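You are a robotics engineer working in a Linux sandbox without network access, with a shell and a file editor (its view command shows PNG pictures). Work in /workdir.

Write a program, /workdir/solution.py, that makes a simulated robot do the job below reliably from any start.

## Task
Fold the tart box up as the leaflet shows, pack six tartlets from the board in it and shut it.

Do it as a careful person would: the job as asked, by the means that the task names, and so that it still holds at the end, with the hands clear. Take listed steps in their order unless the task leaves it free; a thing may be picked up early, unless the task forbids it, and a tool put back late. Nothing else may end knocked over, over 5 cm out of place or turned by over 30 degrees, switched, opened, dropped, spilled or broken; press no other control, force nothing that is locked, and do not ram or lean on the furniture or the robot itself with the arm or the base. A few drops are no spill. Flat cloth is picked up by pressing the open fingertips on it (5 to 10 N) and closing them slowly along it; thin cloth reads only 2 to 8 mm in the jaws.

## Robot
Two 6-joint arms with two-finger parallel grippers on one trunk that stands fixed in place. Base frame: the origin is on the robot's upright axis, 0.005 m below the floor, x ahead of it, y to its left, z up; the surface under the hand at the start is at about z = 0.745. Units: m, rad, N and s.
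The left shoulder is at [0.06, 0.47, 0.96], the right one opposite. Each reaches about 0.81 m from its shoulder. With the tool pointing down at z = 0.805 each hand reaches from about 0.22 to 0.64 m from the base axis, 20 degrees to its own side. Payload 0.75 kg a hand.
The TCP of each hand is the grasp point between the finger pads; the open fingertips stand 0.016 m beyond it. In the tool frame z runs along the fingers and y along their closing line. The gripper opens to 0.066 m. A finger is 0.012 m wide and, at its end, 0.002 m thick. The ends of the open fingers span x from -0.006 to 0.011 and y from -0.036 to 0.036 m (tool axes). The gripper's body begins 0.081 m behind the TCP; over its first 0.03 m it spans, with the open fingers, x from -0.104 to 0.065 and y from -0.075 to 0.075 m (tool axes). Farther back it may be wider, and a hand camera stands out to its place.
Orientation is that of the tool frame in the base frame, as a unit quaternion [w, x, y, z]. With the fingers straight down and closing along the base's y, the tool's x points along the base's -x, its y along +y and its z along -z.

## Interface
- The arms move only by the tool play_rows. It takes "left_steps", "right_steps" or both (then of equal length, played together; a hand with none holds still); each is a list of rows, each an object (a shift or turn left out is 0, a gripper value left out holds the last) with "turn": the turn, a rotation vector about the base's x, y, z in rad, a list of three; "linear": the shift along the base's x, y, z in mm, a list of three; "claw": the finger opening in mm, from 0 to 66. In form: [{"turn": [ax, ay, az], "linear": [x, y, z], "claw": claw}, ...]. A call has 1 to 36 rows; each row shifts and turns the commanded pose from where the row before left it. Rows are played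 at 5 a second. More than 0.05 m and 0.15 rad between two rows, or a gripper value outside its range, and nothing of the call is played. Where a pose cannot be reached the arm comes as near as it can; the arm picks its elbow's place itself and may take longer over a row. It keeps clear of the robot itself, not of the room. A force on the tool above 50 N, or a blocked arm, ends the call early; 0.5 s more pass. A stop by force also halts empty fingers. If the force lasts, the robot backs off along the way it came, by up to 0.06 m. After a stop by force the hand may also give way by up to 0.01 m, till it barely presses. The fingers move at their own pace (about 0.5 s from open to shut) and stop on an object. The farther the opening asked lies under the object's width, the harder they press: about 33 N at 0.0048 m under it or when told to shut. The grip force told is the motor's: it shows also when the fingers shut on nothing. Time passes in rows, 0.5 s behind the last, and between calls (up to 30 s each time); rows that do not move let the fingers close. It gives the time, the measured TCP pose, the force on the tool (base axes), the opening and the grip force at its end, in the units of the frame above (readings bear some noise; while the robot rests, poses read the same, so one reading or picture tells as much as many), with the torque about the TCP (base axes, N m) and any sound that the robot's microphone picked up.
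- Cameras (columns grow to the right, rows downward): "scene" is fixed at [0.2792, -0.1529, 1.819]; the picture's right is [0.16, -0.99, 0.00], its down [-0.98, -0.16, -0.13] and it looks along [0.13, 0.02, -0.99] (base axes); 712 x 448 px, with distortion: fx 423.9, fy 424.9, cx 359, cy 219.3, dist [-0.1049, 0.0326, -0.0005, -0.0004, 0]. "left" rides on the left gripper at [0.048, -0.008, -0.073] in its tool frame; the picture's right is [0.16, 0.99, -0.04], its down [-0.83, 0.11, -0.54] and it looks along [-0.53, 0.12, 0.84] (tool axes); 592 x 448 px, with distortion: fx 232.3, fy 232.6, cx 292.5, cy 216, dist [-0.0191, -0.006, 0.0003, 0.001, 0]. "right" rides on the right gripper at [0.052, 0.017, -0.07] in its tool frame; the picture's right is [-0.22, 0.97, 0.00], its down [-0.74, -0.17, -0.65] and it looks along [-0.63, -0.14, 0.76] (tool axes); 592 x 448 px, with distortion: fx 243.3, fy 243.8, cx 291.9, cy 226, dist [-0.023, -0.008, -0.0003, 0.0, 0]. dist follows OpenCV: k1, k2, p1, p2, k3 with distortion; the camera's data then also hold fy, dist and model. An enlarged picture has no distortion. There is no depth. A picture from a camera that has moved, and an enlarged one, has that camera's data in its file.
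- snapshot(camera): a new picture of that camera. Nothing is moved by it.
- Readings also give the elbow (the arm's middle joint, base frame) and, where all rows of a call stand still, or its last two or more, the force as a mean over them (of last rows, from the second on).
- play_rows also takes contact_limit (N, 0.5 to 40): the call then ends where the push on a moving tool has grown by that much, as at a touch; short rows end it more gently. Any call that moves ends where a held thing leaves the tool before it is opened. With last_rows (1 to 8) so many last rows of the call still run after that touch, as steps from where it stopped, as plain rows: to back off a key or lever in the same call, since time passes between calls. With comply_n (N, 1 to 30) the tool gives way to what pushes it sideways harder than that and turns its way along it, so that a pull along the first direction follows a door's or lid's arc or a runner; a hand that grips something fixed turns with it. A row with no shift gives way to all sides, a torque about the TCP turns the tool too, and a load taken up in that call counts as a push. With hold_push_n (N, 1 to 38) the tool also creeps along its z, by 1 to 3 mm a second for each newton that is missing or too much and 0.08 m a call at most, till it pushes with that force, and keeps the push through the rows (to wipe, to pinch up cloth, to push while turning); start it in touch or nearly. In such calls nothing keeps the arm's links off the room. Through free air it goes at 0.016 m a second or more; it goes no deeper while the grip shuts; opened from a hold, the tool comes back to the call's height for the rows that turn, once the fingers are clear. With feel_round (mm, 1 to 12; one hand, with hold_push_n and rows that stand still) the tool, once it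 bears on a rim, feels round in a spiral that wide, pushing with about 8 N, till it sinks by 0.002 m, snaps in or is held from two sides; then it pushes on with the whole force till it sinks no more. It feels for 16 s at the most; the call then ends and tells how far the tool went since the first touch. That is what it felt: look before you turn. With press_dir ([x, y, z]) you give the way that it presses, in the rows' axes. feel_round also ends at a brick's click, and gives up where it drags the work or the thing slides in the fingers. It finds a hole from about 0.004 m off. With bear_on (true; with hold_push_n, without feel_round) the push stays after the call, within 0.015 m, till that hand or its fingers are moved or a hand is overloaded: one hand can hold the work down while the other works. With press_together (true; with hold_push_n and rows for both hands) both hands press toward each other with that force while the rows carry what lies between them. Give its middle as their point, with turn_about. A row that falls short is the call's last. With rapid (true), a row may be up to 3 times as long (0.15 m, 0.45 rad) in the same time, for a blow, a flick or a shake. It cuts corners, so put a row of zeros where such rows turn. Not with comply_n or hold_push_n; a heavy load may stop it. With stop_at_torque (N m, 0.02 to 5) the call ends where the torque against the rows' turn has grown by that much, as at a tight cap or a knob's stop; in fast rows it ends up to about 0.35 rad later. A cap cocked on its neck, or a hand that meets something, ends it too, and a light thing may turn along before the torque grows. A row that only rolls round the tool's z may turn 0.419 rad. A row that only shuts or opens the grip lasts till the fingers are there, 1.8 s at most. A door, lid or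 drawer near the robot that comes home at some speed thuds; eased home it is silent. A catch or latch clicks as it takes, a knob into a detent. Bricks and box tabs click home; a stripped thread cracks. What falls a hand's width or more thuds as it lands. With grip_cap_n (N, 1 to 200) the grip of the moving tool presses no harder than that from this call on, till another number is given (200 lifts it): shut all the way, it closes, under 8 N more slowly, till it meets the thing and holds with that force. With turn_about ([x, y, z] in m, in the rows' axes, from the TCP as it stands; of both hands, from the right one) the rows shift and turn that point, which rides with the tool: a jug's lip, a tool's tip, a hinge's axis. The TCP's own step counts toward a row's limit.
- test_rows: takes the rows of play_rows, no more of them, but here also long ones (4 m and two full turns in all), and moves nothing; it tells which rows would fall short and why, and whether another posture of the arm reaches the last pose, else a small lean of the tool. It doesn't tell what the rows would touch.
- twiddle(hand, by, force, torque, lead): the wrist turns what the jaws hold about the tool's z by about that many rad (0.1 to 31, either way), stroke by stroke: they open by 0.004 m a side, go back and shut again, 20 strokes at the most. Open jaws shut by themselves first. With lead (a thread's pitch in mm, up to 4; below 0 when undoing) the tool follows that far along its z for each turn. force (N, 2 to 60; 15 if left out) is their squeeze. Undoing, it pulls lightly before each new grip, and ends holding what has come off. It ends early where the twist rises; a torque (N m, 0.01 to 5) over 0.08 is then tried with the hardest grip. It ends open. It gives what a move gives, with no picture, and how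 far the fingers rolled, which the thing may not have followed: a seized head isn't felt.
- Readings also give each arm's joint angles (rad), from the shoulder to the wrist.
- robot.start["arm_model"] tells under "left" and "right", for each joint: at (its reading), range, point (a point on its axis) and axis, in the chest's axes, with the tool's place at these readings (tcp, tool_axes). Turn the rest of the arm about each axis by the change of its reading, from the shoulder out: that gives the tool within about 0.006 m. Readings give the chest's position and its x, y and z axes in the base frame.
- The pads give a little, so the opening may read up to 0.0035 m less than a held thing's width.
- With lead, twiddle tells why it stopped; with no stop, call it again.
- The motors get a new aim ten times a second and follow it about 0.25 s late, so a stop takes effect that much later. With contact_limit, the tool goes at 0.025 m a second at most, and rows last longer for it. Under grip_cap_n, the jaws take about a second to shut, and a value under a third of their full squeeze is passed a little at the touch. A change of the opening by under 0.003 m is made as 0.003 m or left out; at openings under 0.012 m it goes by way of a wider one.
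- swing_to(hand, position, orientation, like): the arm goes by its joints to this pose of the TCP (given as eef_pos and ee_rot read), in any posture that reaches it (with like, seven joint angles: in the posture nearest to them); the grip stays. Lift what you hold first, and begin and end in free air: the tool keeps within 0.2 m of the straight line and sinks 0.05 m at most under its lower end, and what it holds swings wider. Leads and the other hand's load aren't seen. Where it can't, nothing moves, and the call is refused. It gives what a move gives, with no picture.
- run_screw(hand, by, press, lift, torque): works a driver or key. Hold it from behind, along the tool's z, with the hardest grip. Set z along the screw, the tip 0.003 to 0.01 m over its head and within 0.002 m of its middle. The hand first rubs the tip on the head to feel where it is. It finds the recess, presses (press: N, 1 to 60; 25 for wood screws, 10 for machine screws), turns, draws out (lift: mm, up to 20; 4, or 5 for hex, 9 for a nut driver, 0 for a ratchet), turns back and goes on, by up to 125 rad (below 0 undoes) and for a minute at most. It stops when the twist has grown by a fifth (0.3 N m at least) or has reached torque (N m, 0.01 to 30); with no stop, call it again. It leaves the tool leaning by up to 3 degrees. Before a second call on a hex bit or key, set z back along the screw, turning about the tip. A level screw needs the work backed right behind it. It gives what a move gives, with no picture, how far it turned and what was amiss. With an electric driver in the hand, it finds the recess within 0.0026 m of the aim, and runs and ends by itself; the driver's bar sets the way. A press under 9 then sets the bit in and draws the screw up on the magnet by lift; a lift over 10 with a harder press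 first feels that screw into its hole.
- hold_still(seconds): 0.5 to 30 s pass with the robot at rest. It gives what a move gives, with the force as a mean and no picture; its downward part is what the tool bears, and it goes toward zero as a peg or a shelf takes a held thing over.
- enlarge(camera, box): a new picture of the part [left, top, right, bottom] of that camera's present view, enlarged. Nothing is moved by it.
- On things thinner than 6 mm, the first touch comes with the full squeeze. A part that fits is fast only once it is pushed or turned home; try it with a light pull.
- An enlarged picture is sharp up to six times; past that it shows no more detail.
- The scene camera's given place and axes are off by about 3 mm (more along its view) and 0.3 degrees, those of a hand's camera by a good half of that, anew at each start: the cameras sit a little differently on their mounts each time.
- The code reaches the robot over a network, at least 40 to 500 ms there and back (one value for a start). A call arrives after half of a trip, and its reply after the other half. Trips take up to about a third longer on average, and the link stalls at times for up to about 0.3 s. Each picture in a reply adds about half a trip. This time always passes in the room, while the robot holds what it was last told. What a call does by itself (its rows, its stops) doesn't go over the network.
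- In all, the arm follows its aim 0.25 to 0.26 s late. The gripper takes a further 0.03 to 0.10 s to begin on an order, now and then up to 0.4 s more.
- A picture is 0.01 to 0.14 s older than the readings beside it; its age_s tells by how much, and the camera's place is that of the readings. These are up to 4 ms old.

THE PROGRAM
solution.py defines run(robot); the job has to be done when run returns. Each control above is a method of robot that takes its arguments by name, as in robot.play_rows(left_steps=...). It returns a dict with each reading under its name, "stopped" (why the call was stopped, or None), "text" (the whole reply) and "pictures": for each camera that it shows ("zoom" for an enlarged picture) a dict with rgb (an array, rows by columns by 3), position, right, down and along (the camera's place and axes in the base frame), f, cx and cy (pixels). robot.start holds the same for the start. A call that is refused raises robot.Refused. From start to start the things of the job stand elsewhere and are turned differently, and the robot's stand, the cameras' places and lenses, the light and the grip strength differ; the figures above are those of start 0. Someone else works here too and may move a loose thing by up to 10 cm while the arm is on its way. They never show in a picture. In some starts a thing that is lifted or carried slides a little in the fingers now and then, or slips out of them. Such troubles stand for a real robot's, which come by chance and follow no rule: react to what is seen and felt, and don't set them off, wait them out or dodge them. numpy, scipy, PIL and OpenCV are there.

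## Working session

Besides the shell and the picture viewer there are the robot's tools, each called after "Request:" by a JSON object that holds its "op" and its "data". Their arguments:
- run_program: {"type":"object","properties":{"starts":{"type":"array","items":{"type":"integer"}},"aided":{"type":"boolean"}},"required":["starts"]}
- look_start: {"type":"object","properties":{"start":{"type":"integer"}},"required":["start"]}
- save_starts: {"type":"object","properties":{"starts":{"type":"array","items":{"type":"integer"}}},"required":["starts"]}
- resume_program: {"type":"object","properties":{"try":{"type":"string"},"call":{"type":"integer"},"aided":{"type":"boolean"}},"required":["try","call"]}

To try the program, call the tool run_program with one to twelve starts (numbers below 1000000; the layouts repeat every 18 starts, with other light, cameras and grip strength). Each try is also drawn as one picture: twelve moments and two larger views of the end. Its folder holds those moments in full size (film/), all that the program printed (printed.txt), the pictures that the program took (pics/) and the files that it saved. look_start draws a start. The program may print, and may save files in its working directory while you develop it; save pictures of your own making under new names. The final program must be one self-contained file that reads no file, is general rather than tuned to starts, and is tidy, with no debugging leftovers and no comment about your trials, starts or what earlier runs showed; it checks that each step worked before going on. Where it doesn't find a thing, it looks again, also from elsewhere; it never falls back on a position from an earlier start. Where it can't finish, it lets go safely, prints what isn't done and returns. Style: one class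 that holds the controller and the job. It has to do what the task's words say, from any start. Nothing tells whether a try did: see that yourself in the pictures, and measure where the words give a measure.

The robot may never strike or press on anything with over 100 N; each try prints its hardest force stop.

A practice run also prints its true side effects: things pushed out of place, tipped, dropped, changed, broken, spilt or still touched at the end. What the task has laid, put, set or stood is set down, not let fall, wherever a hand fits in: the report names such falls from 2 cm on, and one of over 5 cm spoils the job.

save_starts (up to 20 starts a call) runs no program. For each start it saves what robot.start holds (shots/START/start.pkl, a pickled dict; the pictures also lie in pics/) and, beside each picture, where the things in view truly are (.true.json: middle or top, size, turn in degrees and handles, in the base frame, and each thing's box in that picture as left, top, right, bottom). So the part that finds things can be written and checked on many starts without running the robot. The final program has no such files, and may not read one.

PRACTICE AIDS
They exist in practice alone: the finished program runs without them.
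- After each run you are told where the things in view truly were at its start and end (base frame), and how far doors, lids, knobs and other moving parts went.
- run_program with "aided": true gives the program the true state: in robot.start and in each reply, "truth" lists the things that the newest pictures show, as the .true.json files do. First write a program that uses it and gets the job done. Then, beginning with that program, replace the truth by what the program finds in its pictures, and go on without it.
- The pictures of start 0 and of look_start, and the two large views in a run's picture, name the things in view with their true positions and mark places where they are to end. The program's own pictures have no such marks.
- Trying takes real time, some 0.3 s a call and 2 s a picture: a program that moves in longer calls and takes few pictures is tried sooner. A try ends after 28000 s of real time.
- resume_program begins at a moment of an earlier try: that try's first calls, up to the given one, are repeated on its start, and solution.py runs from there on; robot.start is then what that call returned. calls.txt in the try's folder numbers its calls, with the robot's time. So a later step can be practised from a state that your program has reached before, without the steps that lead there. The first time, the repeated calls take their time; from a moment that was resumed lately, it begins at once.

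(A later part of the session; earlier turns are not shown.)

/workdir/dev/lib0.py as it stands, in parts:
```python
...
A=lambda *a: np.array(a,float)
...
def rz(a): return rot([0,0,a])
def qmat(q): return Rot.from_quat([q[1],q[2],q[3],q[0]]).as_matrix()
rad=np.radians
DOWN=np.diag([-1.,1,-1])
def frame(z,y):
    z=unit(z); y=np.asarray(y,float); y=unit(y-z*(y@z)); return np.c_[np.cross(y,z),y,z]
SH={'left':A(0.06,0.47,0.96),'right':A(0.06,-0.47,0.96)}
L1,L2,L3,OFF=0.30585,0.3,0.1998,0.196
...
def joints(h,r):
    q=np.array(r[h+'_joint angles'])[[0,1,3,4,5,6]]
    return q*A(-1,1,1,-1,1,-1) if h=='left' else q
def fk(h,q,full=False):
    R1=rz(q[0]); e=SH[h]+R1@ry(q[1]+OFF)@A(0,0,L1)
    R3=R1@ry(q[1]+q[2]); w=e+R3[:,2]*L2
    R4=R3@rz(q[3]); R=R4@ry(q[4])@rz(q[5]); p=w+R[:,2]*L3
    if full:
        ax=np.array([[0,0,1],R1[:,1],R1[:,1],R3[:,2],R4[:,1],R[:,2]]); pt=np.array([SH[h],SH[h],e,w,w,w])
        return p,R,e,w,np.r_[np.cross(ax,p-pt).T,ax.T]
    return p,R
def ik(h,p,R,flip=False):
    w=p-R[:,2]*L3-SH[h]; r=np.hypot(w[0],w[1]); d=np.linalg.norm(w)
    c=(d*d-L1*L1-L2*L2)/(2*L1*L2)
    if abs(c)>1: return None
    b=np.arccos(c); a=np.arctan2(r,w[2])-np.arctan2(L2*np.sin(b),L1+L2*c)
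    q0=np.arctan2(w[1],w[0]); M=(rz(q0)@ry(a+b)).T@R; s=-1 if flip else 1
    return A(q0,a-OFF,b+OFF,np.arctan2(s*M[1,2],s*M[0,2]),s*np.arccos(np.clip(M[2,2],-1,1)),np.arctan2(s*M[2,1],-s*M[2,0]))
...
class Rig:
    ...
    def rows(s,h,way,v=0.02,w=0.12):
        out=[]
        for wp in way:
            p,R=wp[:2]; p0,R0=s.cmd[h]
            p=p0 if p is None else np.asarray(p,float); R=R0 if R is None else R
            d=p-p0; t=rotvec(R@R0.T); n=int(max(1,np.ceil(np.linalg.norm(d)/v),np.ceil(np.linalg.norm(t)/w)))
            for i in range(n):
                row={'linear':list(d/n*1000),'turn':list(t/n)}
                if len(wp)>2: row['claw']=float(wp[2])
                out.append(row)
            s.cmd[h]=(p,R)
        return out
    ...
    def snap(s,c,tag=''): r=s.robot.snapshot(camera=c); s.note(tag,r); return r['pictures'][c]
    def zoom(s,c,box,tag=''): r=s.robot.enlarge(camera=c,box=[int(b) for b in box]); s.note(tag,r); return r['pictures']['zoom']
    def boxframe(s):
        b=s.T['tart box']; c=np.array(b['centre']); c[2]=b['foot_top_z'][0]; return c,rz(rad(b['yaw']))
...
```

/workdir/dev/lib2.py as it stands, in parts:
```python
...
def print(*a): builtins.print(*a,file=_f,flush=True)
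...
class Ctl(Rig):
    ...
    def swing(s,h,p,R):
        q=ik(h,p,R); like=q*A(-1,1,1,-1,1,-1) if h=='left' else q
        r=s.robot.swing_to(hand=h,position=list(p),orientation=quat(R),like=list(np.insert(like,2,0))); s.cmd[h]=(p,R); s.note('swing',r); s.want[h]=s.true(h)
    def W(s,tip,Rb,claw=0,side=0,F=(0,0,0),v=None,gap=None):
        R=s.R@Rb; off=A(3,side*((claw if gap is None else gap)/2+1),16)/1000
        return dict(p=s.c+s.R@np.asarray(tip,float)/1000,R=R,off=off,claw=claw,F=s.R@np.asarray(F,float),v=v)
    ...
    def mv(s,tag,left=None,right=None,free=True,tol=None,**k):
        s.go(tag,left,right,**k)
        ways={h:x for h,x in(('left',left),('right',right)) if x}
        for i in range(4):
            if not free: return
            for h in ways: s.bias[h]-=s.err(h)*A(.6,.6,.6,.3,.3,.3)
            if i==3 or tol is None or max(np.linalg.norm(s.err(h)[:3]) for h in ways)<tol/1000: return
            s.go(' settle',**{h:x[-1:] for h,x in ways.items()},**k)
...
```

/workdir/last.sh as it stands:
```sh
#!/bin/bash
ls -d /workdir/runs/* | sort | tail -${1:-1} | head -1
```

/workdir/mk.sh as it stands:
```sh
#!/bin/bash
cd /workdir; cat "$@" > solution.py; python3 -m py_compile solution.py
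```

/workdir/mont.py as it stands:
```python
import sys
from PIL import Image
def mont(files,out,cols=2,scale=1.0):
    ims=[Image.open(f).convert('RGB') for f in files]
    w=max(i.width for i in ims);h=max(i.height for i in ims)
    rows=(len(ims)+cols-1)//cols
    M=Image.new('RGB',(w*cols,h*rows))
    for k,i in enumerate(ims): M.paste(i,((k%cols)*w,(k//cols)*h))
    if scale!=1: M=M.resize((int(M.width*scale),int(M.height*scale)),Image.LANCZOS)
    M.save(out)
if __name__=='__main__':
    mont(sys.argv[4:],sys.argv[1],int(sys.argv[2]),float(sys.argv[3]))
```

View /workdir/runs/016_start12/film.png

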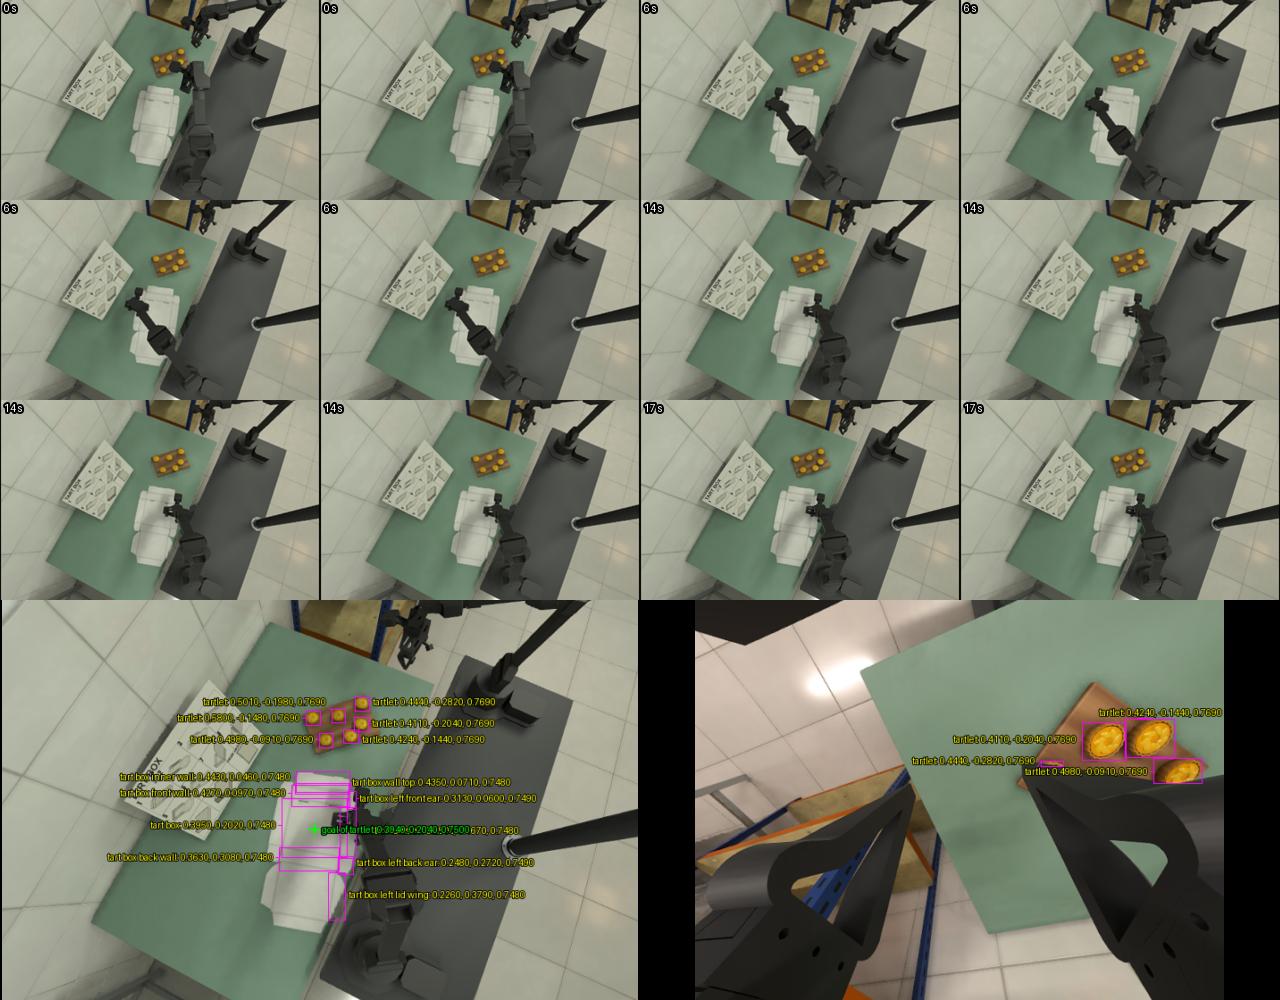

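```bash
cd /workdir && cat > dev/e5.py <<'EOF'
Z=A(0,0,1)
def exp(g):
    g.dq['left']=rad(A(-1.04,.17,-.14,3.71,2.56,-.24)); g.c=g.c+A(-7.5,2.8,-.4)/1000; g.R=rz(rad(17.34))
    g.swing('right',A(.35,-.4,.95),DOWN)
    for sx,cap,F in ((1,16,22),(-1,22,26)):
        g.c=g.boxframe()[0]+A(-7.5,2.8,-.4)/1000
        o=A(96.5*sx,0,0); u=A(sx,0,0); s=sx; L=47.2
        def P(a,z,psi,gap,claw=None,F=0,v=None):
            c,n=np.cos(rad(psi)),np.sin(rad(psi))
            return g.W(o-u*a+Z*z,frame(n*u-c*Z,s*(c*u+n*Z)),gap if claw is None else claw,-s,(0,0,-F),v,gap)
        a=16; w=P(a,70,-2,66)
        if sx==1: g.swing('left',w['p']-w['R']@w['off'],w['R'])
        g.mv('over',left=[w,P(a,12,-2,66)])
        g.mv('press',left=[P(a,3.2,-2.5,66,v=.005),P(a,3.2,-2.5,66,F=8)],free=False)
        g.mv('pinch',left=[P(a,3.2,-2.5,a+L-1,0,F=10)]*7,free=False,grip_cap_n=9)
        for th in (2,2,5,8,10,12,14,17,20,25,35,50,65):
            e=A(a+L*np.cos(rad(th)),L*np.sin(rad(th))-2.7); gap=np.hypot(*e)-1
            g.mv('roll%d'%th,left=[P(a,3.2,np.degrees(np.arctan2(e[1],e[0])),gap,0,F=F)],free=False,w=.06,grip_cap_n=cap if th>2 else 9)
            if th==8: g.zoom('left',(330,160,430,235) if sx==1 else (190,120,290,195))
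            if g.r['left_finger_gap']*1000<gap-6: break
        g.mv('back',left=[P(a,20,th*.7,66),P(a,70,5,66)],free=False)
EOF
./mk.sh dev/lib0.py dev/lib2.py dev/e5.py
```

```text
(no output)
```

Request:
{"op": "run_program", "data": {"starts": [12], "aided": true}}

```text
start 12: the program ran to its end; ended at 31 s after 23 calls; force stops 0; side effects: none; picture: runs/017_start12/film.png
truly, at the start (base frame, m): tart box middle [0.401, 0.203, 0.748], turned 17.0 degrees; tartlet middle [0.444, -0.282, 0.769], turned -179.0 degrees; tart box inside top [0.4, 0.205, 0.75], turned 17.0 degrees; tartlet middle [0.501, -0.198, 0.769], turned -59.0 degrees; tartlet middle [0.411, -0.204, 0.769], turned -67.0 degrees; tartlet middle [0.58, -0.148, 0.769], turned 57.0 degrees; tartlet middle [0.498, -0.091, 0.769], turned -15.0 degrees; tartlet middle [0.424, -0.144, 0.769], turned 8.0 degrees; tart box left front ear middle [0.319, 0.06, 0.748], turned to -0.0 degrees (shut 90.0, open 0.0); board middle [0.479, -0.18, 0.753], turned -45.0 degrees; tart box left side middle [0.286, 0.168, 0.748], turned to 0.0 degrees (shut 90.0, open 0.0); tart box front wall middle [0.433, 0.098, 0.748], turned to -0.0 degrees (shut 90.0, open 0.0); tart box wall top middle [0.441, 0.072, 0.748], turned to -0.0 degrees (shut 90.0, open 0.0); tart box inner wall middle [0.449, 0.047, 0.748], turned to 0.0 degrees (shut 90.0, open 0.0); tart box left back ear middle [0.254, 0.272, 0.748], turned to 0.0 degrees (shut 90.0, open 0.0); tart box right front ear middle [0.549, 0.131, 0.748], turned to -0.0 degrees (shut 90.0, open 0.0)
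truly, at the end (base frame, m): tart box middle [0.392, 0.203, 0.748], turned 17.0 degrees; tartlet middle [0.444, -0.282, 0.769], turned -179.0 degrees; tart box inside top [0.392, 0.204, 0.75], turned 17.0 degrees; tartlet middle [0.501, -0.198, 0.769], turned -59.0 degrees; tartlet middle [0.411, -0.204, 0.769], turned -67.0 degrees; tartlet middle [0.58, -0.148, 0.769], turned 57.0 degrees; tartlet middle [0.498, -0.091, 0.769], turned -15.0 degrees; tartlet middle [0.424, -0.144, 0.769], turned 8.0 degrees; tart box left side middle [0.278, 0.168, 0.752], turned to 10.1 degrees (shut 90.0, open 0.0); tart box left front ear middle [0.311, 0.06, 0.752], turned to 0.0 degrees (shut 90.0, open 0.0); tart box left back ear middle [0.246, 0.272, 0.752], turned to 0.0 degrees (shut 90.0, open 0.0); tart box front wall middle [0.425, 0.097, 0.748], turned to 0.3 degrees (shut 90.0, open 0.0); tart box back wall middle [0.36, 0.308, 0.748], turned to 0.1 degrees (shut 90.0, open 0.0); tart box wall top middle [0.433, 0.072, 0.748], turned to -0.0 degrees (shut 90.0, open 0.0); tart box inner wall middle [0.44, 0.046, 0.748], turned to -0.0 degrees (shut 90.0, open 0.0); tart box left lid wing middle [0.223, 0.379, 0.748], turned to 0.0 degrees (shut 90.0, open 0.0)
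truly, parts that move: tart box left front ear turns from 90 (shut) to 0 (open) degrees: -0 at the start, -0 to -0 on the way, 0 at the end; tart box left side turns from 90 (shut) to 0 (open) degrees: 0 at the start, 0 to 24.2 on the way, 10.1 at the end; tart box front wall turns from 90 (shut) to 0 (open) degrees: -0 at the start, -0 to 0.3 on the way, 0.3 at the end; tart box wall top turns from 90 (shut) to 0 (open) degrees: -0 at the start, -0 to -0 on the way, -0 at the end; tart box inner wall turns from 90 (shut) to 0 (open) degrees: 0 at the start, 0 to 0 on the way, -0 at the end; tart box left back ear turns from 90 (shut) to 0 (open) degrees: 0 at the start, 0 to 0 on the way, 0 at the end; tart box right front ear turns from 90 (shut) to 0 (open) degrees: -0 at the start, -0 to -0 on the way, -0 at the end; tart box right side turns from 90 (shut) to 0 (open) degrees: 0 at the start, 0 to 1.7 on the way, 0.8 at the end
```

```bash
cd /workdir && cat $(./last.sh)/out.txt; rm -f /tmp/m.png; python3 mont.py /tmp/m.png 2 0.8 $(./last.sh)/pics/*zoom.png
```

```text
3 over: L(79.5 1.0 11.1) B(147.3 0.9 8.8) F(0.4 -1.1 2.5) g65.9/0 box[ 6 -5  1] y17 t0 
4 press: L(81.1 -0.7 2.6) B(149.0 -0.8 -0.5) F(-3.8 2.7 11.1) g65.9/0 
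5 pinch: L(89.4 0.5 2.9) B(139.7 0.4 1.0) F(2.6 -0.8 2.0) g48.3/2 box[ 2 -3  1] y17 t0 
6 roll2: L(91.7 0.5 2.3) B(138.2 0.6 1.6) F(6.2 -4.1 15.5) g44.5/9 box[ 1 -3  1] y17 t0 rs=1.7
7 back: L(81.6 1.2 65.2) B(149.3 1.5 70.8) F(4.4 -4.4 -2.7) g65.9/0 box[-3 -2  1] y17 t0 rs=0.8
8 over: L(-81.1 2.6 13.0) B(-148.9 2.8 10.7) F(0.7 -0.3 2.1) g65.9/0 box[ 6 -5  1] y17 t0 
9 press: L(-80.3 -0.2 3.2) B(-148.2 -0.1 0.2) F(-2.5 7.9 18.1) g65.9/0 
10 pinch: L(-80.6 -0.6 3.2) B(-143.6 -0.4 0.3) F(-4.1 7.0 18.7) g61.1/9 
11 roll2: L(-80.7 -0.4 2.7) B(-143.8 -0.3 1.5) F(-5.4 6.2 33.5) g61.1/9 ls=1.7
12 roll2: L(-80.7 -0.4 2.9) B(-143.7 -0.3 1.6) F(-4.6 8.1 32.0) g61.1/9 ls=1.7
13 roll5: L(-80.7 -0.7 2.7) B(-143.5 -0.5 3.5) F(-4.7 8.5 31.4) g60.8/20 ls=4.4
14 roll8: L(-80.7 -0.6 2.7) B(-143.1 -0.4 6.7) F(-5.2 7.6 34.9) g60.5/19 ls=8.1
16 roll10: L(-80.8 -0.6 3.1) B(-143.1 -0.5 8.1) F(-4.9 9.2 31.6) g60.5/18 ls=9.4
17 roll12: L(-81.1 -0.8 3.0) B(-142.9 -0.7 9.9) F(-5.2 8.1 31.8) g60.2/18 ls=11.6
18 roll14: L(-80.8 -0.8 2.9) B(-142.4 -0.6 11.3) F(-5.0 9.5 33.0) g60.2/17 ls=13.5
19 roll17: L(-80.9 -0.8 2.9) B(-141.7 -0.7 13.9) F(-5.5 9.8 34.0) g59.8/19 box[ 6 -6  1] y17 t0 ls=16.8
20 roll20: L(-80.8 -0.6 3.1) B(-141.3 -0.5 16.0) F(-6.2 9.5 33.9) g59.8/18 ls=19
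21 roll25: L(-80.9 -0.9 3.0) B(-139.7 -0.6 19.9) F(-5.7 9.9 32.5) g59.2/19 ls=24.2
22 roll35: L(-85.1 -1.9 3.4) B(-112.0 -2.3 14.7) F(-1.2 4.2 23.0) g27.2/0 box[ 7 -5  1] y17 t0 ls=10.1 rs=0.8
23 back: L(-79.7 -3.6 67.5) B(-147.4 -3.7 73.6) F(2.5 -5.1 -1.7) g65.9/0 ls=10.1
```

```bash
cd /workdir && python3 - <<'EOF'
exec(open('dev/lib0.py').read())
log=pickle.load(open('runs/017_start12/log.pkl','rb'))
R=rz(rad(17.34))
for i,d in enumerate(log):
    if 'time' in d and i>7: print(i,d['tag'],d['time'],np.round(d['left_contact_force']@R,1),np.round(d['left_torque']@R,2),d['left_grip_force'])
EOF
```

```text
8 over 14.5 [ 0.7 -0.3  2.1] [ 0.03  0.05 -0.04] 0.0
9 press 15.9 [-2.5  7.9 18.1] [ 0.07 -0.35  0.01] 0.0
10 pinch 17.9 [-4.1  7.  18.7] [ 0.33 -0.45  0.14] 9.3
11 roll2 18.7 [-5.4  6.2 33.5] [ 0.28 -1.16  0.02] 8.7
12 roll2 19.5 [-4.6  8.1 32. ] [ 0.23 -1.01  0.  ] 8.7
13 roll5 20.9 [-4.7  8.5 31.4] [ 0.23 -0.99  0.03] 19.8
14 roll8 21.7 [-5.2  7.6 34.9] [ 0.34 -1.22  0.24] 18.8
16 roll10 22.7 [-4.9  9.2 31.6] [ 0.24 -1.01  0.15] 17.8
17 roll12 23.5 [-5.2  8.1 31.8] [ 0.3  -1.01  0.19] 17.8
18 roll14 24.4 [-5.   9.5 33. ] [ 0.27 -1.03  0.22] 17.3
19 roll17 25.7 [-5.5  9.8 34. ] [ 0.3  -0.93  0.34] 19.3
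20 roll20 26.5 [-6.2  9.5 33.9] [ 0.28 -0.98  0.18] 18.2
21 roll25 28.0 [-5.7  9.9 32.5] [ 0.38 -0.87  0.15] 19.3
22 roll35 29.8 [-1.2  4.2 23. ] [ 0.22 -0.09 -0.05] 0.0
23 back 31.2 [ 2.5 -5.1 -1.7] [ 0.01  0.05 -0.06] 0.0
```

View /tmp/m.png

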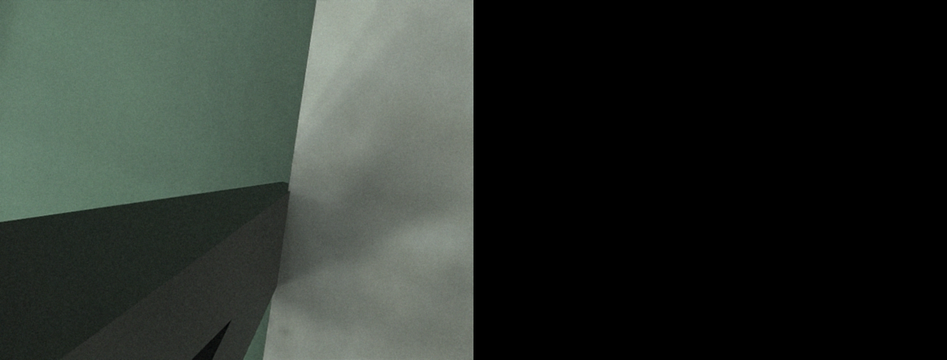

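```bash
cd /workdir && python3 - <<'EOF'
s=open('/workdir/dev/lib0.py').read()
s=s.replace("""                if len(wp)>2: row['claw']=float(wp[2])
""","""                if len(wp)>2 and wp[2]!=s.claw[h]: row['claw']=s.claw[h]=float(wp[2])
""")
open('/workdir/dev/lib0.py','w').write(s)
EOF
cat > dev/e5.py <<'EOF'
Z=A(0,0,1)
def exp(g):
    g.dq['left']=rad(A(-1.04,.17,-.14,3.71,2.56,-.24)); g.R=rz(rad(17.34))
    g.swing('right',A(.35,-.4,.95),DOWN)
    gp=lambda: g.r['left_finger_gap']*1000
    for sx,cap,F in ((1,14,22),(-1,14,20)):
        g.c=g.boxframe()[0]+A(-7.5,2.8,-.4)/1000
        o=A(96.5*sx,0,0); u=A(sx,0,0); s=sx; L=47.2
        def P(a,z,psi,gap,claw=None,F=0,v=None):
            c,n=np.cos(rad(psi)),np.sin(rad(psi))
            return g.W(o-u*a+Z*z,frame(n*u-c*Z,s*(c*u+n*Z)),gap if claw is None else claw,-s,(0,0,-F),v,gap)
        a=16; w=P(a,70,-2,66)
        if sx==1: g.swing('left',w['p']-w['R']@w['off'],w['R'])
        g.mv('over',left=[w,P(a,12,-2,66)])
        g.mv('press',left=[P(a,3.2,-2.,66,v=.005),P(a,3.2,-2.,66,F=F/2),P(a,3.2,-2.,66,F=F)],free=False)
        g.mv('pinch',left=[P(a,3.2,-2.,a+L-1,0,F=F)]*7,free=False,grip_cap_n=cap)
        for th in (10,20,30,40,50,60):
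            e=A(a+L*np.cos(rad(th)),L*np.sin(rad(th))-2.7); gap=np.hypot(*e)-1; psi=np.degrees(np.arctan2(e[1],e[0]))
            g.mv('roll%d'%th,left=[P(a,3.2,psi,gap,0,F=F)],free=False,w=.06)
            if gp()<gap-6: break
        g.mv('back',left=[P(a,8,psi*.7,gap,0),P(a,8,5,66),P(a,8,0,66)],free=False)
        if th>20:
            a=20
            g.mv('press',left=[P(a,8,0,66),P(a,3.2,0,66,v=.005),P(a,3.2,0,66,F=F/2),P(a,3.2,0,66,F=F)],free=False)
            g.mv('pinch',left=[P(a,3.2,0,61,0,F=F)]*7,free=False); g.snap('left')
            for psi in (6,12,18,24,30,36,42,48,48):
                g.mv('roll%d'%psi,left=[P(a,3.2,psi,max(gp()-3,0),0,F=F)],free=False,w=.06)
                if gp()<3: break
            g.snap('left')
            g.mv('back',left=[P(a,8,psi-5,gp(),0),P(a,8,10,gp(),0),P(a,8,0,50)],free=False)
        g.mv('up',left=[P(a,70,0,60)],free=False)
EOF
./mk.sh dev/lib0.py dev/lib2.py dev/e5.py
```

```text
(no output)
```

Request:
{"op": "run_program", "data": {"starts": [12], "aided": true}}

```text
start 12: the program ran to its end; ended at 47 s after 30 calls; force stops 0; side effects: none; picture: runs/018_start12/film.png
truly, at the start (base frame, m): tart box middle [0.401, 0.203, 0.748], turned 17.0 degrees; tartlet middle [0.444, -0.282, 0.769], turned -179.0 degrees; tart box inside top [0.4, 0.205, 0.75], turned 17.0 degrees; tartlet middle [0.501, -0.198, 0.769], turned -59.0 degrees; tartlet middle [0.411, -0.204, 0.769], turned -67.0 degrees; tartlet middle [0.58, -0.148, 0.769], turned 57.0 degrees; tartlet middle [0.498, -0.091, 0.769], turned -15.0 degrees; tartlet middle [0.424, -0.144, 0.769], turned 8.0 degrees; tart box left front ear middle [0.319, 0.06, 0.748], turned to -0.0 degrees (shut 90.0, open 0.0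); board middle [0.479, -0.18, 0.753], turned -45.0 degrees; tart box left side middle [0.286, 0.168, 0.748], turned to 0.0 degrees (shut 90.0, open 0.0); tart box front wall middle [0.433, 0.098, 0.748], turned to -0.0 degrees (shut 90.0, open 0.0); tart box wall top middle [0.441, 0.072, 0.748], turned to -0.0 degrees (shut 90.0, open 0.0); tart box inner wall middle [0.449, 0.047, 0.748], turned to 0.0 degrees (shut 90.0, open 0.0); tart box left back ear middle [0.254, 0.272, 0.748], turned to 0.0 degrees (shut 90.0, open 0.0); tart box right front ear middle [0.549, 0.131, 0.748], turned to -0.0 degrees (shut 90.0, open 0.0)
truly, at the end (base frame, m): tart box middle [0.42, 0.207, 0.748], turned 19.0 degrees; tartlet middle [0.444, -0.282, 0.769], turned -179.0 degrees; tartlet middle [0.501, -0.198, 0.769], turned -59.0 degrees; tartlet middle [0.411, -0.204, 0.769], turned -67.0 degrees; tartlet middle [0.58, -0.148, 0.769], turned 57.0 degrees; tartlet middle [0.498, -0.091, 0.769], turned -15.0 degrees; tartlet middle [0.424, -0.144, 0.769], turned 8.0 degrees; tart box left side middle [0.309, 0.169, 0.759], turned to 27.4 degrees (shut 90.0, open 0.0); tart box left front ear middle [0.346, 0.063, 0.759], turned to 0.0 degrees (shut 90.0, open 0.0); tart box back wall middle [0.385, 0.312, 0.748], turned to 0.0 degrees (shut 90.0, open 0.0); tart box front wall middle [0.456, 0.103, 0.748], turned to 0.8 degrees (shut 90.0, open 0.0); tart box wall top middle [0.465, 0.078, 0.749], turned to 0.5 degrees (shut 90.0, open 0.0); tart box inner wall middle [0.473, 0.053, 0.75], turned to 0.4 degrees (shut 90.0, open 0.0); tart box left lid wing middle [0.245, 0.378, 0.748], turned to 0.7 degrees (shut 90.0, open 0.0); tart box right side middle [0.534, 0.246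, 0.748], turned to 0.1 degrees (shut 90.0, open 0.0); tart box lid middle [0.35, 0.411, 0.748], turned to -0.0 degrees (shut 90.0, open 0.0)
truly, parts that move: tart box left front ear turns from 90 (shut) to 0 (open) degrees: -0 at the start, -0 to -0 on the way, 0 at the end; tart box left side turns from 90 (shut) to 0 (open) degrees: 0 at the start, 0 to 57.3 on the way, 27.4 at the end; tart box front wall turns from 90 (shut) to 0 (open) degrees: -0 at the start, -0 to 0.8 on the way, 0.8 at the end; tart box wall top turns from 90 (shut) to 0 (open) degrees: -0 at the start, -0 to 0.5 on the way, 0.5 at the end; tart box inner wall turns from 90 (shut) to 0 (open) degrees: 0 at the start, 0 to 0.4 on the way, 0.4 at the end; tart box left back ear turns from 90 (shut) to 0 (open) degrees: 0 at the start, 0 to 0 on the way, 0 at the end; tart box right front ear turns from 90 (shut) to 0 (open) degrees: -0 at the start, -0 to -0 on the way, 0 at the end; tart box right side turns from 90 (shut) to 0 (open) degrees: 0 at the start, 0 to 10 on the way, 0.1 at the end
```

```bash
cd /workdir && cat $(./last.sh)/out.txt
```

```text
3 over: L(79.8 1.4 11.5) B(147.7 1.3 9.1) F(0.6 -0.9 2.6) g65.9/0 box[ 6 -5  1] y17 t0 
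4 press: L(81.9 0.3 2.0) B(149.7 0.1 -0.5) F(-3.3 3.0 24.5) g65.9/0 
5 pinch: L(81.7 0.3 2.4) B(143.8 0.4 0.2) F(4.4 -2.4 15.7) g60.2/12 rs=0.9
6 roll10: L(81.6 0.3 2.7) B(143.2 0.3 8.1) F(5.0 -4.0 16.0) g59.8/13 rs=10
7 roll20: L(83.2 0.8 2.7) B(116.3 0.6 9.3) F(-3.2 -0.3 17.5) g31.7/1 
8 back: L(81.0 -2.2 8.5) B(148.6 -2.0 8.5) F(-5.5 5.4 2.1) g65.6/0 
9 up: L(80.1 -1.7 68.1) B(143.9 -1.3 68.0) F(0.0 -0.2 -3.0) g61.8/0 
10 over: L(-81.3 -0.5 11.5) B(-148.9 -0.2 9.2) F(0.3 0.0 1.4) g65.6/0 
11 press: L(-81.8 -0.1 3.0) B(-149.3 0.3 0.4) F(-0.8 -1.9 23.8) g65.6/0 
12 pinch: L(-82.0 -0.1 2.9) B(-144.1 0.5 0.3) F(-2.8 4.2 23.4) g60.2/12 
13 roll10: L(-82.0 0.0 3.0) B(-143.3 0.7 8.3) F(-3.2 6.6 23.7) g59.5/11 ls=9.8
14 roll20: L(-82.1 0.1 2.9) B(-141.5 0.5 16.3) F(-4.3 6.1 26.2) g58.9/12 ls=19.2
15 roll30: L(-84.5 -0.4 3.2) B(-117.1 -0.7 14.7) F(-0.2 1.6 16.8) g32.6/0 ls=7.4
16 back: L(-79.9 -1.3 7.2) B(-147.8 -1.4 7.4) F(2.7 -3.7 -4.2) g65.9/0 box[ 7 -5  1] y17 t0 ls=7.4
17 press: L(-76.5 2.2 3.0) B(-144.1 2.4 3.0) F(-1.9 -0.4 23.5) g65.6/0 ls=7.4
18 pinch: L(-76.5 2.3 2.9) B(-142.8 2.6 3.2) F(-3.6 3.7 26.7) g64.3/12 ls=7.8
20 roll6: L(-76.7 2.1 2.9) B(-142.1 2.5 9.8) F(-4.5 8.6 31.4) g63.7/12 ls=16.2
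21 roll12: L(-76.6 2.2 3.0) B(-140.1 2.6 16.4) F(-6.7 11.8 28.3) g63.0/12 ls=24.4
22 roll18: L(-76.7 2.1 2.9) B(-137.4 2.4 22.5) F(-7.8 12.6 30.8) g61.8/13 ls=32.8
23 roll24: L(-79.6 1.9 3.3) B(-134.3 2.4 27.8) F(-8.4 12.0 28.4) g57.9/10 ls=40
24 roll30: L(-83.2 1.7 3.1) B(-131.8 2.4 31.0) F(-9.3 15.1 31.8) g54.1/10 ls=44.8
25 roll36: L(-89.6 1.3 3.3) B(-129.8 2.1 33.0) F(-12.8 15.4 32.5) g48.0/11 ls=48.3
26 roll42: L(-92.8 1.1 3.4) B(-127.5 1.8 35.3) F(-16.2 19.5 37.1) g45.1/13 box[ 7 -6  1] y17 t0 ls=52
27 roll48: L(-91.2 -0.4 2.6) B(-122.5 0.2 37.8) F(-16.5 18.3 39.2) g45.1/12 box[10 -7  1] y18 t0 ls=56.6
28 roll48: L(-91.1 -0.6 2.8) B(-121.8 -0.1 38.1) F(-16.1 15.9 35.5) g44.8/13 ls=57.2
  !! ['stopped in row 4 (left hand): the held thing left the tool; the commanded pose is now the measured one']
30 back: L(-86.4 -0.0 12.3) B(-106.4 -0.1 23.9) F(-0.9 1.8 0.1) g21.1/0 box[26 -7  1] y19 t0 ls=27.4 fw=0.8 llw=0.7
ABORT
```

```bash
cd /workdir && cat > dev/e5.py <<'EOF'
Z=A(0,0,1)
def exp(g):
    g.dq['left']=rad(A(-1.04,.17,-.14,3.71,2.56,-.24)); g.R=rz(rad(17.34))
    g.swing('right',A(.35,-.4,.95),DOWN)
    gp=lambda: g.r['left_finger_gap']*1000
    mv=lambda t,w,**k: g.mv(t,left=w,free=False,**k)
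    for sx,name in ((1,'right side'),(-1,'left side')):
        o=A(96.5*sx,0,0); u=A(sx,0,0); s=sx; L=47.2
        def P(a,z,psi,gap,claw=None,F=0,v=None):
            c,n=np.cos(rad(psi)),np.sin(rad(psi))
            return g.W(o-u*a+Z*z,frame(n*u-c*Z,s*(c*u+n*Z)),gap if claw is None else claw,-s,(0,0,-F),v,gap)
        def press(a,psi,F):
            g.c=g.boxframe()[0]+A(-7.5,2.8,-.4)/1000
            g.mv('over',left=[P(a,9,psi,66)],quiet=True)
            mv('press',[P(a,3.2,psi,66,v=.005),P(a,3.2,psi,66,F=F/2),P(a,3.2,psi,66,F=F)])
        def geo(a,th,hB):
            e=A(a+L*np.cos(rad(th)),L*np.sin(rad(th))-2.7); gap=np.sqrt(e@e-hB*hB)
            return np.degrees(np.arctan2(e[1],e[0])-np.arctan2(hB,gap)),gap-1
        def release(a,psi):
            g0=gp(); n=int((66-g0)/8)+1
            mv('rel',[P(a,3.2,psi,g0,g.claw['left'],F=2)]+[P(a,6,psi,x) for x in np.linspace(g0,66,n+1)[1:]]+[P(a,9,0,66)])
        a=16; w=P(a,70,-2,66)
        if sx==1: g.swing('left',w['p']-w['R']@w['off'],w['R'])
        g.mv('over',left=[w],quiet=True)
        for k in range(7):
            th0=g.T[name]['now'] if name in g.T else 0
            if th0>26: break
            a=16 if th0<5 else 18; F=22 if th0<5 else 18
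            press(a,-2,F)
            hB=max(L*np.sin(rad(th0))-.7,0)
            mv('pinch',[P(a,3.2,-2.,geo(a,th0,hB)[1],0,F=F)]*7,grip_cap_n=14 if th0<5 else 8)
            for ths in ((np.arange(2,15,1.5),np.arange(15,31,1.5)) if th0<5 else (np.arange(th0,40,3),np.arange(40,71,3))):
                mv('roll',[P(a,3.2,*geo(a,th,hB),0,F=F) for th in ths])
                psi,gap=geo(a,ths[-1],hB)
                if gp()<gap-10: break
            release(a,psi)
        a=21; F=16; press(a,0,F); hB=L*np.sin(rad(th0))-2.7
        mv('pinch',[P(a,3.2,0,geo(a,th0,hB)[1],0,F=F)]*7,grip_cap_n=8)
        mv('roll',[P(a,3.2,*geo(a,th,hB),geo(a,th,hB)[1]-5,F=F) for th in np.arange(th0,81,4)])
        for gap in (40,32,24,16,10): mv('shut',[P(a,3.2,35,x,gap,F=F) for x in np.linspace(gp(),gap,4)],grip_cap_n=15)
        g.snap('left')
        release(a,35)
        a=44; press(a,0,F)
        mv('roll',[P(a,3.2,p,x,F=F) for p,x in zip(np.linspace(0,35,10),np.linspace(62,45,10))])
        for gap in (36,28,20,12,5,0): mv('shut',[P(a,3.2,35,x,gap,F=F) for x in np.linspace(gp(),gap,4)],grip_cap_n=15)
        g.snap('left')
        release(a,35)
        mv('up',[P(a,90,0,66)])
EOF
./mk.sh dev/lib0.py dev/lib2.py dev/e5.py
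```

```text
(no output)
```

Request:
{"op": "run_program", "data": {"starts": [12], "aided": true}}

```text
start 12: the program ran to its end; ended at 137 s after 69 calls; force stops 0; side effects: none; picture: runs/019_start12/film.png
truly, at the start (base frame, m): tart box middle [0.401, 0.203, 0.748], turned 17.0 degrees; tartlet middle [0.444, -0.282, 0.769], turned -179.0 degrees; tart box inside top [0.4, 0.205, 0.75], turned 17.0 degrees; tartlet middle [0.501, -0.198, 0.769], turned -59.0 degrees; tartlet middle [0.411, -0.204, 0.769], turned -67.0 degrees; tartlet middle [0.58, -0.148, 0.769], turned 57.0 degrees; tartlet middle [0.498, -0.091, 0.769], turned -15.0 degrees; tartlet middle [0.424, -0.144, 0.769], turned 8.0 degrees; tart box left front ear middle [0.319, 0.06, 0.748], turned to -0.0 degrees (shut 90.0, open 0.0); board middle [0.479, -0.18, 0.753], turned -45.0 degrees; tart box left side middle [0.286, 0.168, 0.748], turned to 0.0 degrees (shut 90.0, open 0.0); tart box front wall middle [0.433, 0.098, 0.748], turned to -0.0 degrees (shut 90.0, open 0.0); tart box wall top middle [0.441, 0.072, 0.748], turned to -0.0 degrees (shut 90.0, open 0.0); tart box inner wall middle [0.449, 0.047, 0.748], turned to 0.0 degrees (shut 90.0, open 0.0); tart box left back ear middle [0.254, 0.272, 0.748], turned to 0.0 degrees (shut 90.0, open 0.0); tart box right front ear middle [0.549, 0.131, 0.748], turned to -0.0 degrees (shut 90.0, open 0.0)
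truly, at the end (base frame, m): tart box middle [0.342, 0.197, 0.748], turned 15.0 degrees; tartlet middle [0.444, -0.282, 0.769], turned -179.0 degrees; tart box inside top [0.341, 0.199, 0.75], turned 15.0 degrees; tartlet middle [0.501, -0.198, 0.769], turned -59.0 degrees; tartlet middle [0.411, -0.204, 0.769], turned -67.0 degrees; tartlet middle [0.58, -0.148, 0.769], turned 57.0 degrees; tartlet middle [0.498, -0.091, 0.769], turned -15.0 degrees; tartlet middle [0.424, -0.144, 0.769], turned 8.0 degrees; tart box left side middle [0.225, 0.167, 0.748], turned to 0.0 degrees (shut 90.0, open 0.0); tart box left back ear middle [0.198, 0.273, 0.748], turned to 0.1 degrees (shut 90.0, open 0.0); tart box front wall middle [0.369, 0.091, 0.748], turned to 0.1 degrees (shut 90.0, open 0.0); tart box back wall middle [0.314, 0.304, 0.748], turned to 0.0 degrees (shut 90.0, open 0.0); tart box wall top middle [0.376, 0.065, 0.748], turned to -0.0 degrees (shut 90.0, open 0.0); tart box inner wall middle [0.383, 0.039, 0.748], turned to -0.0 degrees (shut 90.0, open 0.0); tart box right side middle [0.458, 0.228, 0.751], turned to 8.2 degrees (shut 90.0, open 0.0); tart box left lid wing middle [0.18, 0.381, 0.748], turned to 0.0 degrees (shut 90.0, open 0.0)
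truly, parts that move: tart box left front ear turns from 90 (shut) to 0 (open) degrees: -0 at the start, -0 to 0.1 on the way, 0.1 at the end; tart box left side turns from 90 (shut) to 0 (open) degrees: 0 at the start, 0 to 0.1 on the way, 0 at the end; tart box front wall turns from 90 (shut) to 0 (open) degrees: -0 at the start, -0 to 0.1 on the way, 0.1 at the end; tart box wall top turns from 90 (shut) to 0 (open) degrees: -0 at the start, -0 to -0 on the way, -0 at the end; tart box inner wall turns from 90 (shut) to 0 (open) degrees: 0 at the start, 0 to 0 on the way, -0 at the end; tart box left back ear turns from 90 (shut) to 0 (open) degrees: 0 at the start, 0 to 0.1 on the way, 0.1 at the end; tart box right front ear turns from 90 (shut) to 0 (open) degrees: -0 at the start, -0 to -0 on the way, -0 at the end; tart box right side turns from 90 (shut) to 0 (open) degrees: 0 at the start, 0 to 14.6 on the way, 8.2 at the end
```

```bash
cd /workdir && cat $(./last.sh)/out.txt
```

```text
5 press: L(80.4 0.2 2.4) B(148.2 0.3 -0.3) F(0.4 1.6 24.2) g65.9/0 box[ 6 -5  1] y17 t0 
6 pinch: L(79.9 0.3 2.6) B(143.6 0.3 0.2) F(5.0 -3.7 16.0) g61.8/13 rs=0.7
7 roll: L(80.1 0.1 2.7) B(142.6 0.2 11.3) F(8.2 -6.1 15.0) g61.1/12 rs=14.1
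8 roll: L(83.2 0.9 3.1) B(100.8 0.6 9.1) F(-3.4 -2.9 11.8) g16.6/0 
9 rel: L(81.7 -0.0 10.0) B(149.6 -0.1 10.6) F(-5.9 4.7 2.3) g65.9/0 box[ 5 -5  1] y17 t0 
11 press: L(80.6 -0.8 2.3) B(148.1 -0.5 -0.4) F(1.7 -3.4 22.4) g65.6/0 box[ 6 -5  1] y17 t0 
12 pinch: L(80.3 -0.8 2.7) B(143.7 -0.6 0.7) F(8.8 -8.7 13.3) g61.4/12 rs=1
13 roll: L(80.0 -0.6 2.6) B(142.2 -0.4 11.3) F(6.6 -5.9 14.8) g60.8/13 rs=14
14 roll: L(91.0 0.3 3.1) B(92.9 0.2 3.7) F(0.4 -2.8 6.4) g0.0/4 box[ 5 -5  1] y17 t0 
15 rel: L(81.5 0.8 7.6) B(149.4 0.7 7.8) F(-5.5 5.1 2.1) g65.9/0 box[ 3 -5  1] y17 t0 
17 press: L(79.6 -0.0 2.4) B(147.4 0.3 -0.5) F(2.6 -2.7 24.0) g65.9/0 box[ 6 -5  1] y17 t0 
18 pinch: L(79.6 0.1 2.5) B(144.6 0.4 -0.2) F(5.7 -5.0 16.7) g63.0/12 box[ 7 -4  1] y17 t0 
19 roll: L(80.3 1.5 2.7) B(124.2 1.4 8.0) F(-1.0 -2.1 17.8) g42.2/0 box[ 5 -3  1] y17 t0 
20 rel: L(81.5 1.0 9.8) B(149.4 1.2 10.1) F(-5.4 4.8 1.6) g65.9/0 box[ 4 -3  1] y17 t0 
22 press: L(81.4 -0.7 2.4) B(149.0 -0.7 -0.2) F(-0.4 0.2 22.3) g65.6/0 box[ 6 -5  1] y17 t0 
23 pinch: L(81.4 -0.7 2.4) B(144.2 -0.5 0.4) F(6.2 -5.7 14.5) g60.8/13 rs=1.2
24 roll: L(81.1 -0.7 2.7) B(142.8 -0.4 11.0) F(9.2 -8.7 12.9) g60.2/13 rs=13.7
25 roll: L(88.1 1.1 3.0) B(99.7 0.9 6.9) F(-2.9 -2.8 11.0) g10.2/1 box[ 5 -5  1] y17 t0 
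26 rel: L(81.8 1.9 8.1) B(149.7 1.9 8.2) F(-4.9 4.5 2.3) g65.9/0 box[ 2 -5  1] y17 t0 
28 press: L(79.0 1.0 2.5) B(146.8 1.2 -0.2) F(3.9 -3.9 28.2) g65.9/1 box[ 6 -5  1] y17 t0 
29 pinch: L(78.6 1.0 2.7) B(143.9 1.2 0.2) F(2.3 -3.8 15.9) g63.4/12 
30 roll: L(78.5 1.0 2.8) B(142.4 1.3 11.3) F(8.2 -7.5 14.4) g62.4/12 rs=13.8
31 roll: L(86.3 2.3 3.0) B(98.8 2.1 7.2) F(-3.8 -0.9 10.2) g11.2/0 
32 rel: L(80.7 2.5 7.8) B(148.6 2.6 8.0) F(-4.2 4.8 1.9) g65.9/0 box[ 3 -4  1] y16 t0 
34 press: L(80.4 0.6 2.2) B(148.3 0.6 -0.6) F(0.8 0.4 27.8) g65.9/0 box[ 6 -5  1] y16 t0 
35 pinch: L(79.9 0.6 2.7) B(144.3 0.5 0.3) F(7.0 -5.0 15.3) g62.4/12 rs=1.2
36 roll: L(80.1 0.8 2.9) B(142.9 0.7 11.5) F(8.4 -8.7 12.8) g61.4/12 rs=14.6
37 roll: L(87.6 2.2 3.4) B(102.6 1.9 8.4) F(-1.7 -1.2 9.7) g13.8/0 box[ 5 -5  1] y16 t0 rs=3.4
38 rel: L(81.5 1.7 8.6) B(149.4 1.6 9.0) F(-4.2 4.1 2.0) g65.9/0 box[ 3 -5  1] y16 t0 rs=3.4
40 press: L(81.8 -1.0 2.3) B(149.6 -1.1 -0.3) F(2.0 -0.1 22.5) g65.9/0 box[ 6 -5  1] y16 t0 rs=3.4
41 pinch: L(81.4 -1.2 2.5) B(143.6 -1.1 0.2) F(6.0 -6.5 15.4) g60.2/12 rs=4.2
42 roll: L(81.9 0.5 2.8) B(140.9 0.8 9.0) F(8.5 -7.0 14.0) g57.3/13 box[ 4 -3  1] y16 t0 rs=13.9
43 roll: L(83.9 2.3 3.0) B(112.1 2.0 11.6) F(-0.5 -2.6 16.0) g27.5/0 box[ 2 -2  1] y17 t0 rs=4.8
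44 rel: L(81.3 1.8 9.9) B(149.2 1.6 9.9) F(-5.3 4.7 1.1) g65.9/0 box[ 1 -3  1] y16 t0 rs=4.8
46 press: L(76.3 0.1 2.5) B(144.2 0.2 2.4) F(-1.6 3.3 20.3) g65.9/0 box[ 6 -5  1] y16 t0 
47 pinch: L(77.3 -0.1 2.5) B(143.9 0.2 2.4) F(-3.8 4.4 19.3) g64.6/6 
48 roll: L(76.6 -0.7 2.8) B(105.2 -0.9 42.2) F(-0.7 0.8 24.1) g46.7/0 rs=7
49 shut: L(77.2 -0.2 3.1) B(112.5 -0.3 27.7) F(2.7 0.2 14.5) g41.0/0 box[ 7 -4  1] y16 t0 rs=7
50 shut: L(78.2 -0.0 3.4) B(104.0 -0.2 21.3) F(1.7 1.2 19.5) g29.4/0 rs=7
51 shut: L(78.9 -0.2 2.9) B(98.7 -0.4 16.7) F(2.4 -0.2 18.8) g22.1/0 rs=7
52 shut: L(79.1 0.1 3.1) B(94.1 0.0 13.6) F(3.0 -4.0 19.8) g16.3/0 rs=7
53 shut: L(79.5 0.2 3.0) B(87.2 0.1 8.3) F(4.1 -0.6 17.5) g7.4/0 rs=7
55 rel: L(77.7 0.3 8.7) B(145.3 0.3 8.8) F(-4.9 4.4 1.3) g65.6/0 box[ 6 -4  1] y16 t0 rs=7
57 press: L(52.5 0.3 2.6) B(120.1 0.3 2.4) F(1.1 0.1 19.2) g65.6/0 box[-18   0   1] y14 t0 rs=5.9
58 roll: L(55.7 3.2 3.2) B(94.9 3.3 29.9) F(0.2 2.3 23.4) g45.4/0 box[-28   2   1] y15 t0 rs=8.2
59 shut: L(56.7 2.9 2.8) B(86.7 2.8 23.8) F(3.1 0.1 20.2) g34.6/0 box[-27   1   1] y15 t0 rs=8.2
60 shut: L(56.9 3.0 2.8) B(82.2 2.8 20.5) F(1.8 0.8 19.1) g28.8/0 rs=8.2
61 shut: L(57.5 3.1 2.9) B(74.1 3.1 14.3) F(3.1 0.3 19.4) g18.2/0 rs=8.2
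62 shut: L(58.0 3.1 3.2) B(69.7 3.1 11.3) F(3.8 -0.3 19.0) g12.2/0 rs=8.2
63 shut: L(58.0 3.0 3.1) B(68.0 3.0 10.1) F(6.4 -0.5 18.5) g10.2/0 box[-28   2   1] y15 t0 rs=8.2
64 shut: L(58.0 3.3 2.7) B(59.6 3.3 3.9) F(7.1 -3.1 14.8) g0.0/26 rs=8.2
66 rel: L(54.4 -0.1 9.0) B(122.3 -0.1 9.3) F(-5.2 4.2 2.3) g65.9/0 box[-29   1   1] y15 t0 rs=8.2
67 up: L(53.6 -1.2 89.8) B(121.5 -1.0 89.5) F(-0.4 0.0 -3.4) g65.9/0 rs=8.2
  !! ["left hand out of reach, approached as far as the arm can: row 3 (row 3: the arm would meet the robot's body; short by 0.008 m and 0.0 rad)"]
69 over: L(-66.2 -0.8 31.4) B(-134.0 -0.6 29.3) F(1.0 0.6 1.5) g65.9/0 box[ 6 -5  1] y15 t0 rs=8.2
ABORT
```

```bash
cd /workdir && cat > /tmp/k.py <<'EOF'
import sys
exec(open('dev/lib0.py').read())
for runs in (['015_start12','017_start12','018_start12','019_start12'],['010_start0','011_start0','012_start0','013_start0']):
  X=[];T=[];G=[]
  for rn in runs:
    log=pickle.load(open('runs/%s/log.pkl'%rn,'rb')); h='left'
    for d in log[3:]:
        if 'time' not in d: continue
        if d.get('stopped') or 'out of reach' in d['text']: break
        if d['tag'] in('start','swing'): continue
        q=ik(h,np.array(d[h+'_eef_pos']),qmat(d[h+'_ee_rot'])); qc=ik(h,*d['cmd'][h])
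        if q[4]<.4 or abs(q-joints(h,d)).max()>.1: continue
        p,R,e,w,J=fk(h,q,True); t=lambda d: np.cross(d,A(0,0,-1))@J[3:]
        X.append(q-qc); T.append(J.T@np.r_[d[h+'_contact_force'],d[h+'_torque']]); G.append([t((e-SH[h])/L1),t((w-e)/L2),t(R[:,2]),t(R[:,0])])
  X,T,G=map(np.array,(X,T,G)); print(len(X))
  for j in range(6):
    M=np.c_[T[:,j],G[:,:,j],np.ones(len(X))]; w=np.ones(len(X))
    for it in range(5):
        s=np.linalg.solve(M.T@(M*w[:,None])+1e-3*np.eye(6),M.T@(w*X[:,j])); r=X[:,j]-M@s; w=1/(1+(r/.004)**2)
    print(j,'K %.0f'%(1/s[0]),(s[1:]*1000).round(1),'res mrad %.1f'%(np.median(abs(r))*1500),'tau range',T[:,j].min().round(1),T[:,j].max().round(1))
EOF
python3 /tmp/k.py
```

```text
137
0 K 90 [0.  0.  0.  0.  0.8] res mrad 4.0 tau range -3.7 2.1
1 K 309 [  3.8  43.6  26.2 -11.6 -40.6] res mrad 6.9 tau range -14.3 1.6
2 K 234 [-66.7 -27.6 -11.  105.3 167.2] res mrad 4.3 tau range -8.2 4.3
3 K 51 [-0.  -0.  27.3 -4.2 -3.7] res mrad 5.5 tau range -1.1 1.7
4 K 552 [  66.7  -15.8 -113.5  -70.1  -89.1] res mrad 5.4 tau range -2.4 8.7
5 K 24 [ 2.4 -5.6 -0.  -6.4  1.2] res mrad 5.1 tau range -0.3 0.7
26
0 K 73 [ 0.   0.   0.   0.  -0.7] res mrad 4.0 tau range -0.5 2.2
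1 K 116 [-14.9  12.8 101.3  22.7  31.8] res mrad 2.9 tau range -2.3 2.5
2 K 205 [  3.5  49.2  24.7   5.2 -29.7] res mrad 2.8 tau range -2.4 3.3
3 K 82 [ 0.   0.  -0.4 -3.4  2.7] res mrad 1.5 tau range -0.2 1.0
4 K 232 [-19.4 -12.2  19.4   6.9  26.7] res mrad 1.5 tau range -1.5 2.0
5 K 17 [ 64.8 -15.5   0.   20.5   0.3] res mrad 1.5 tau range -0.1 0.1
```

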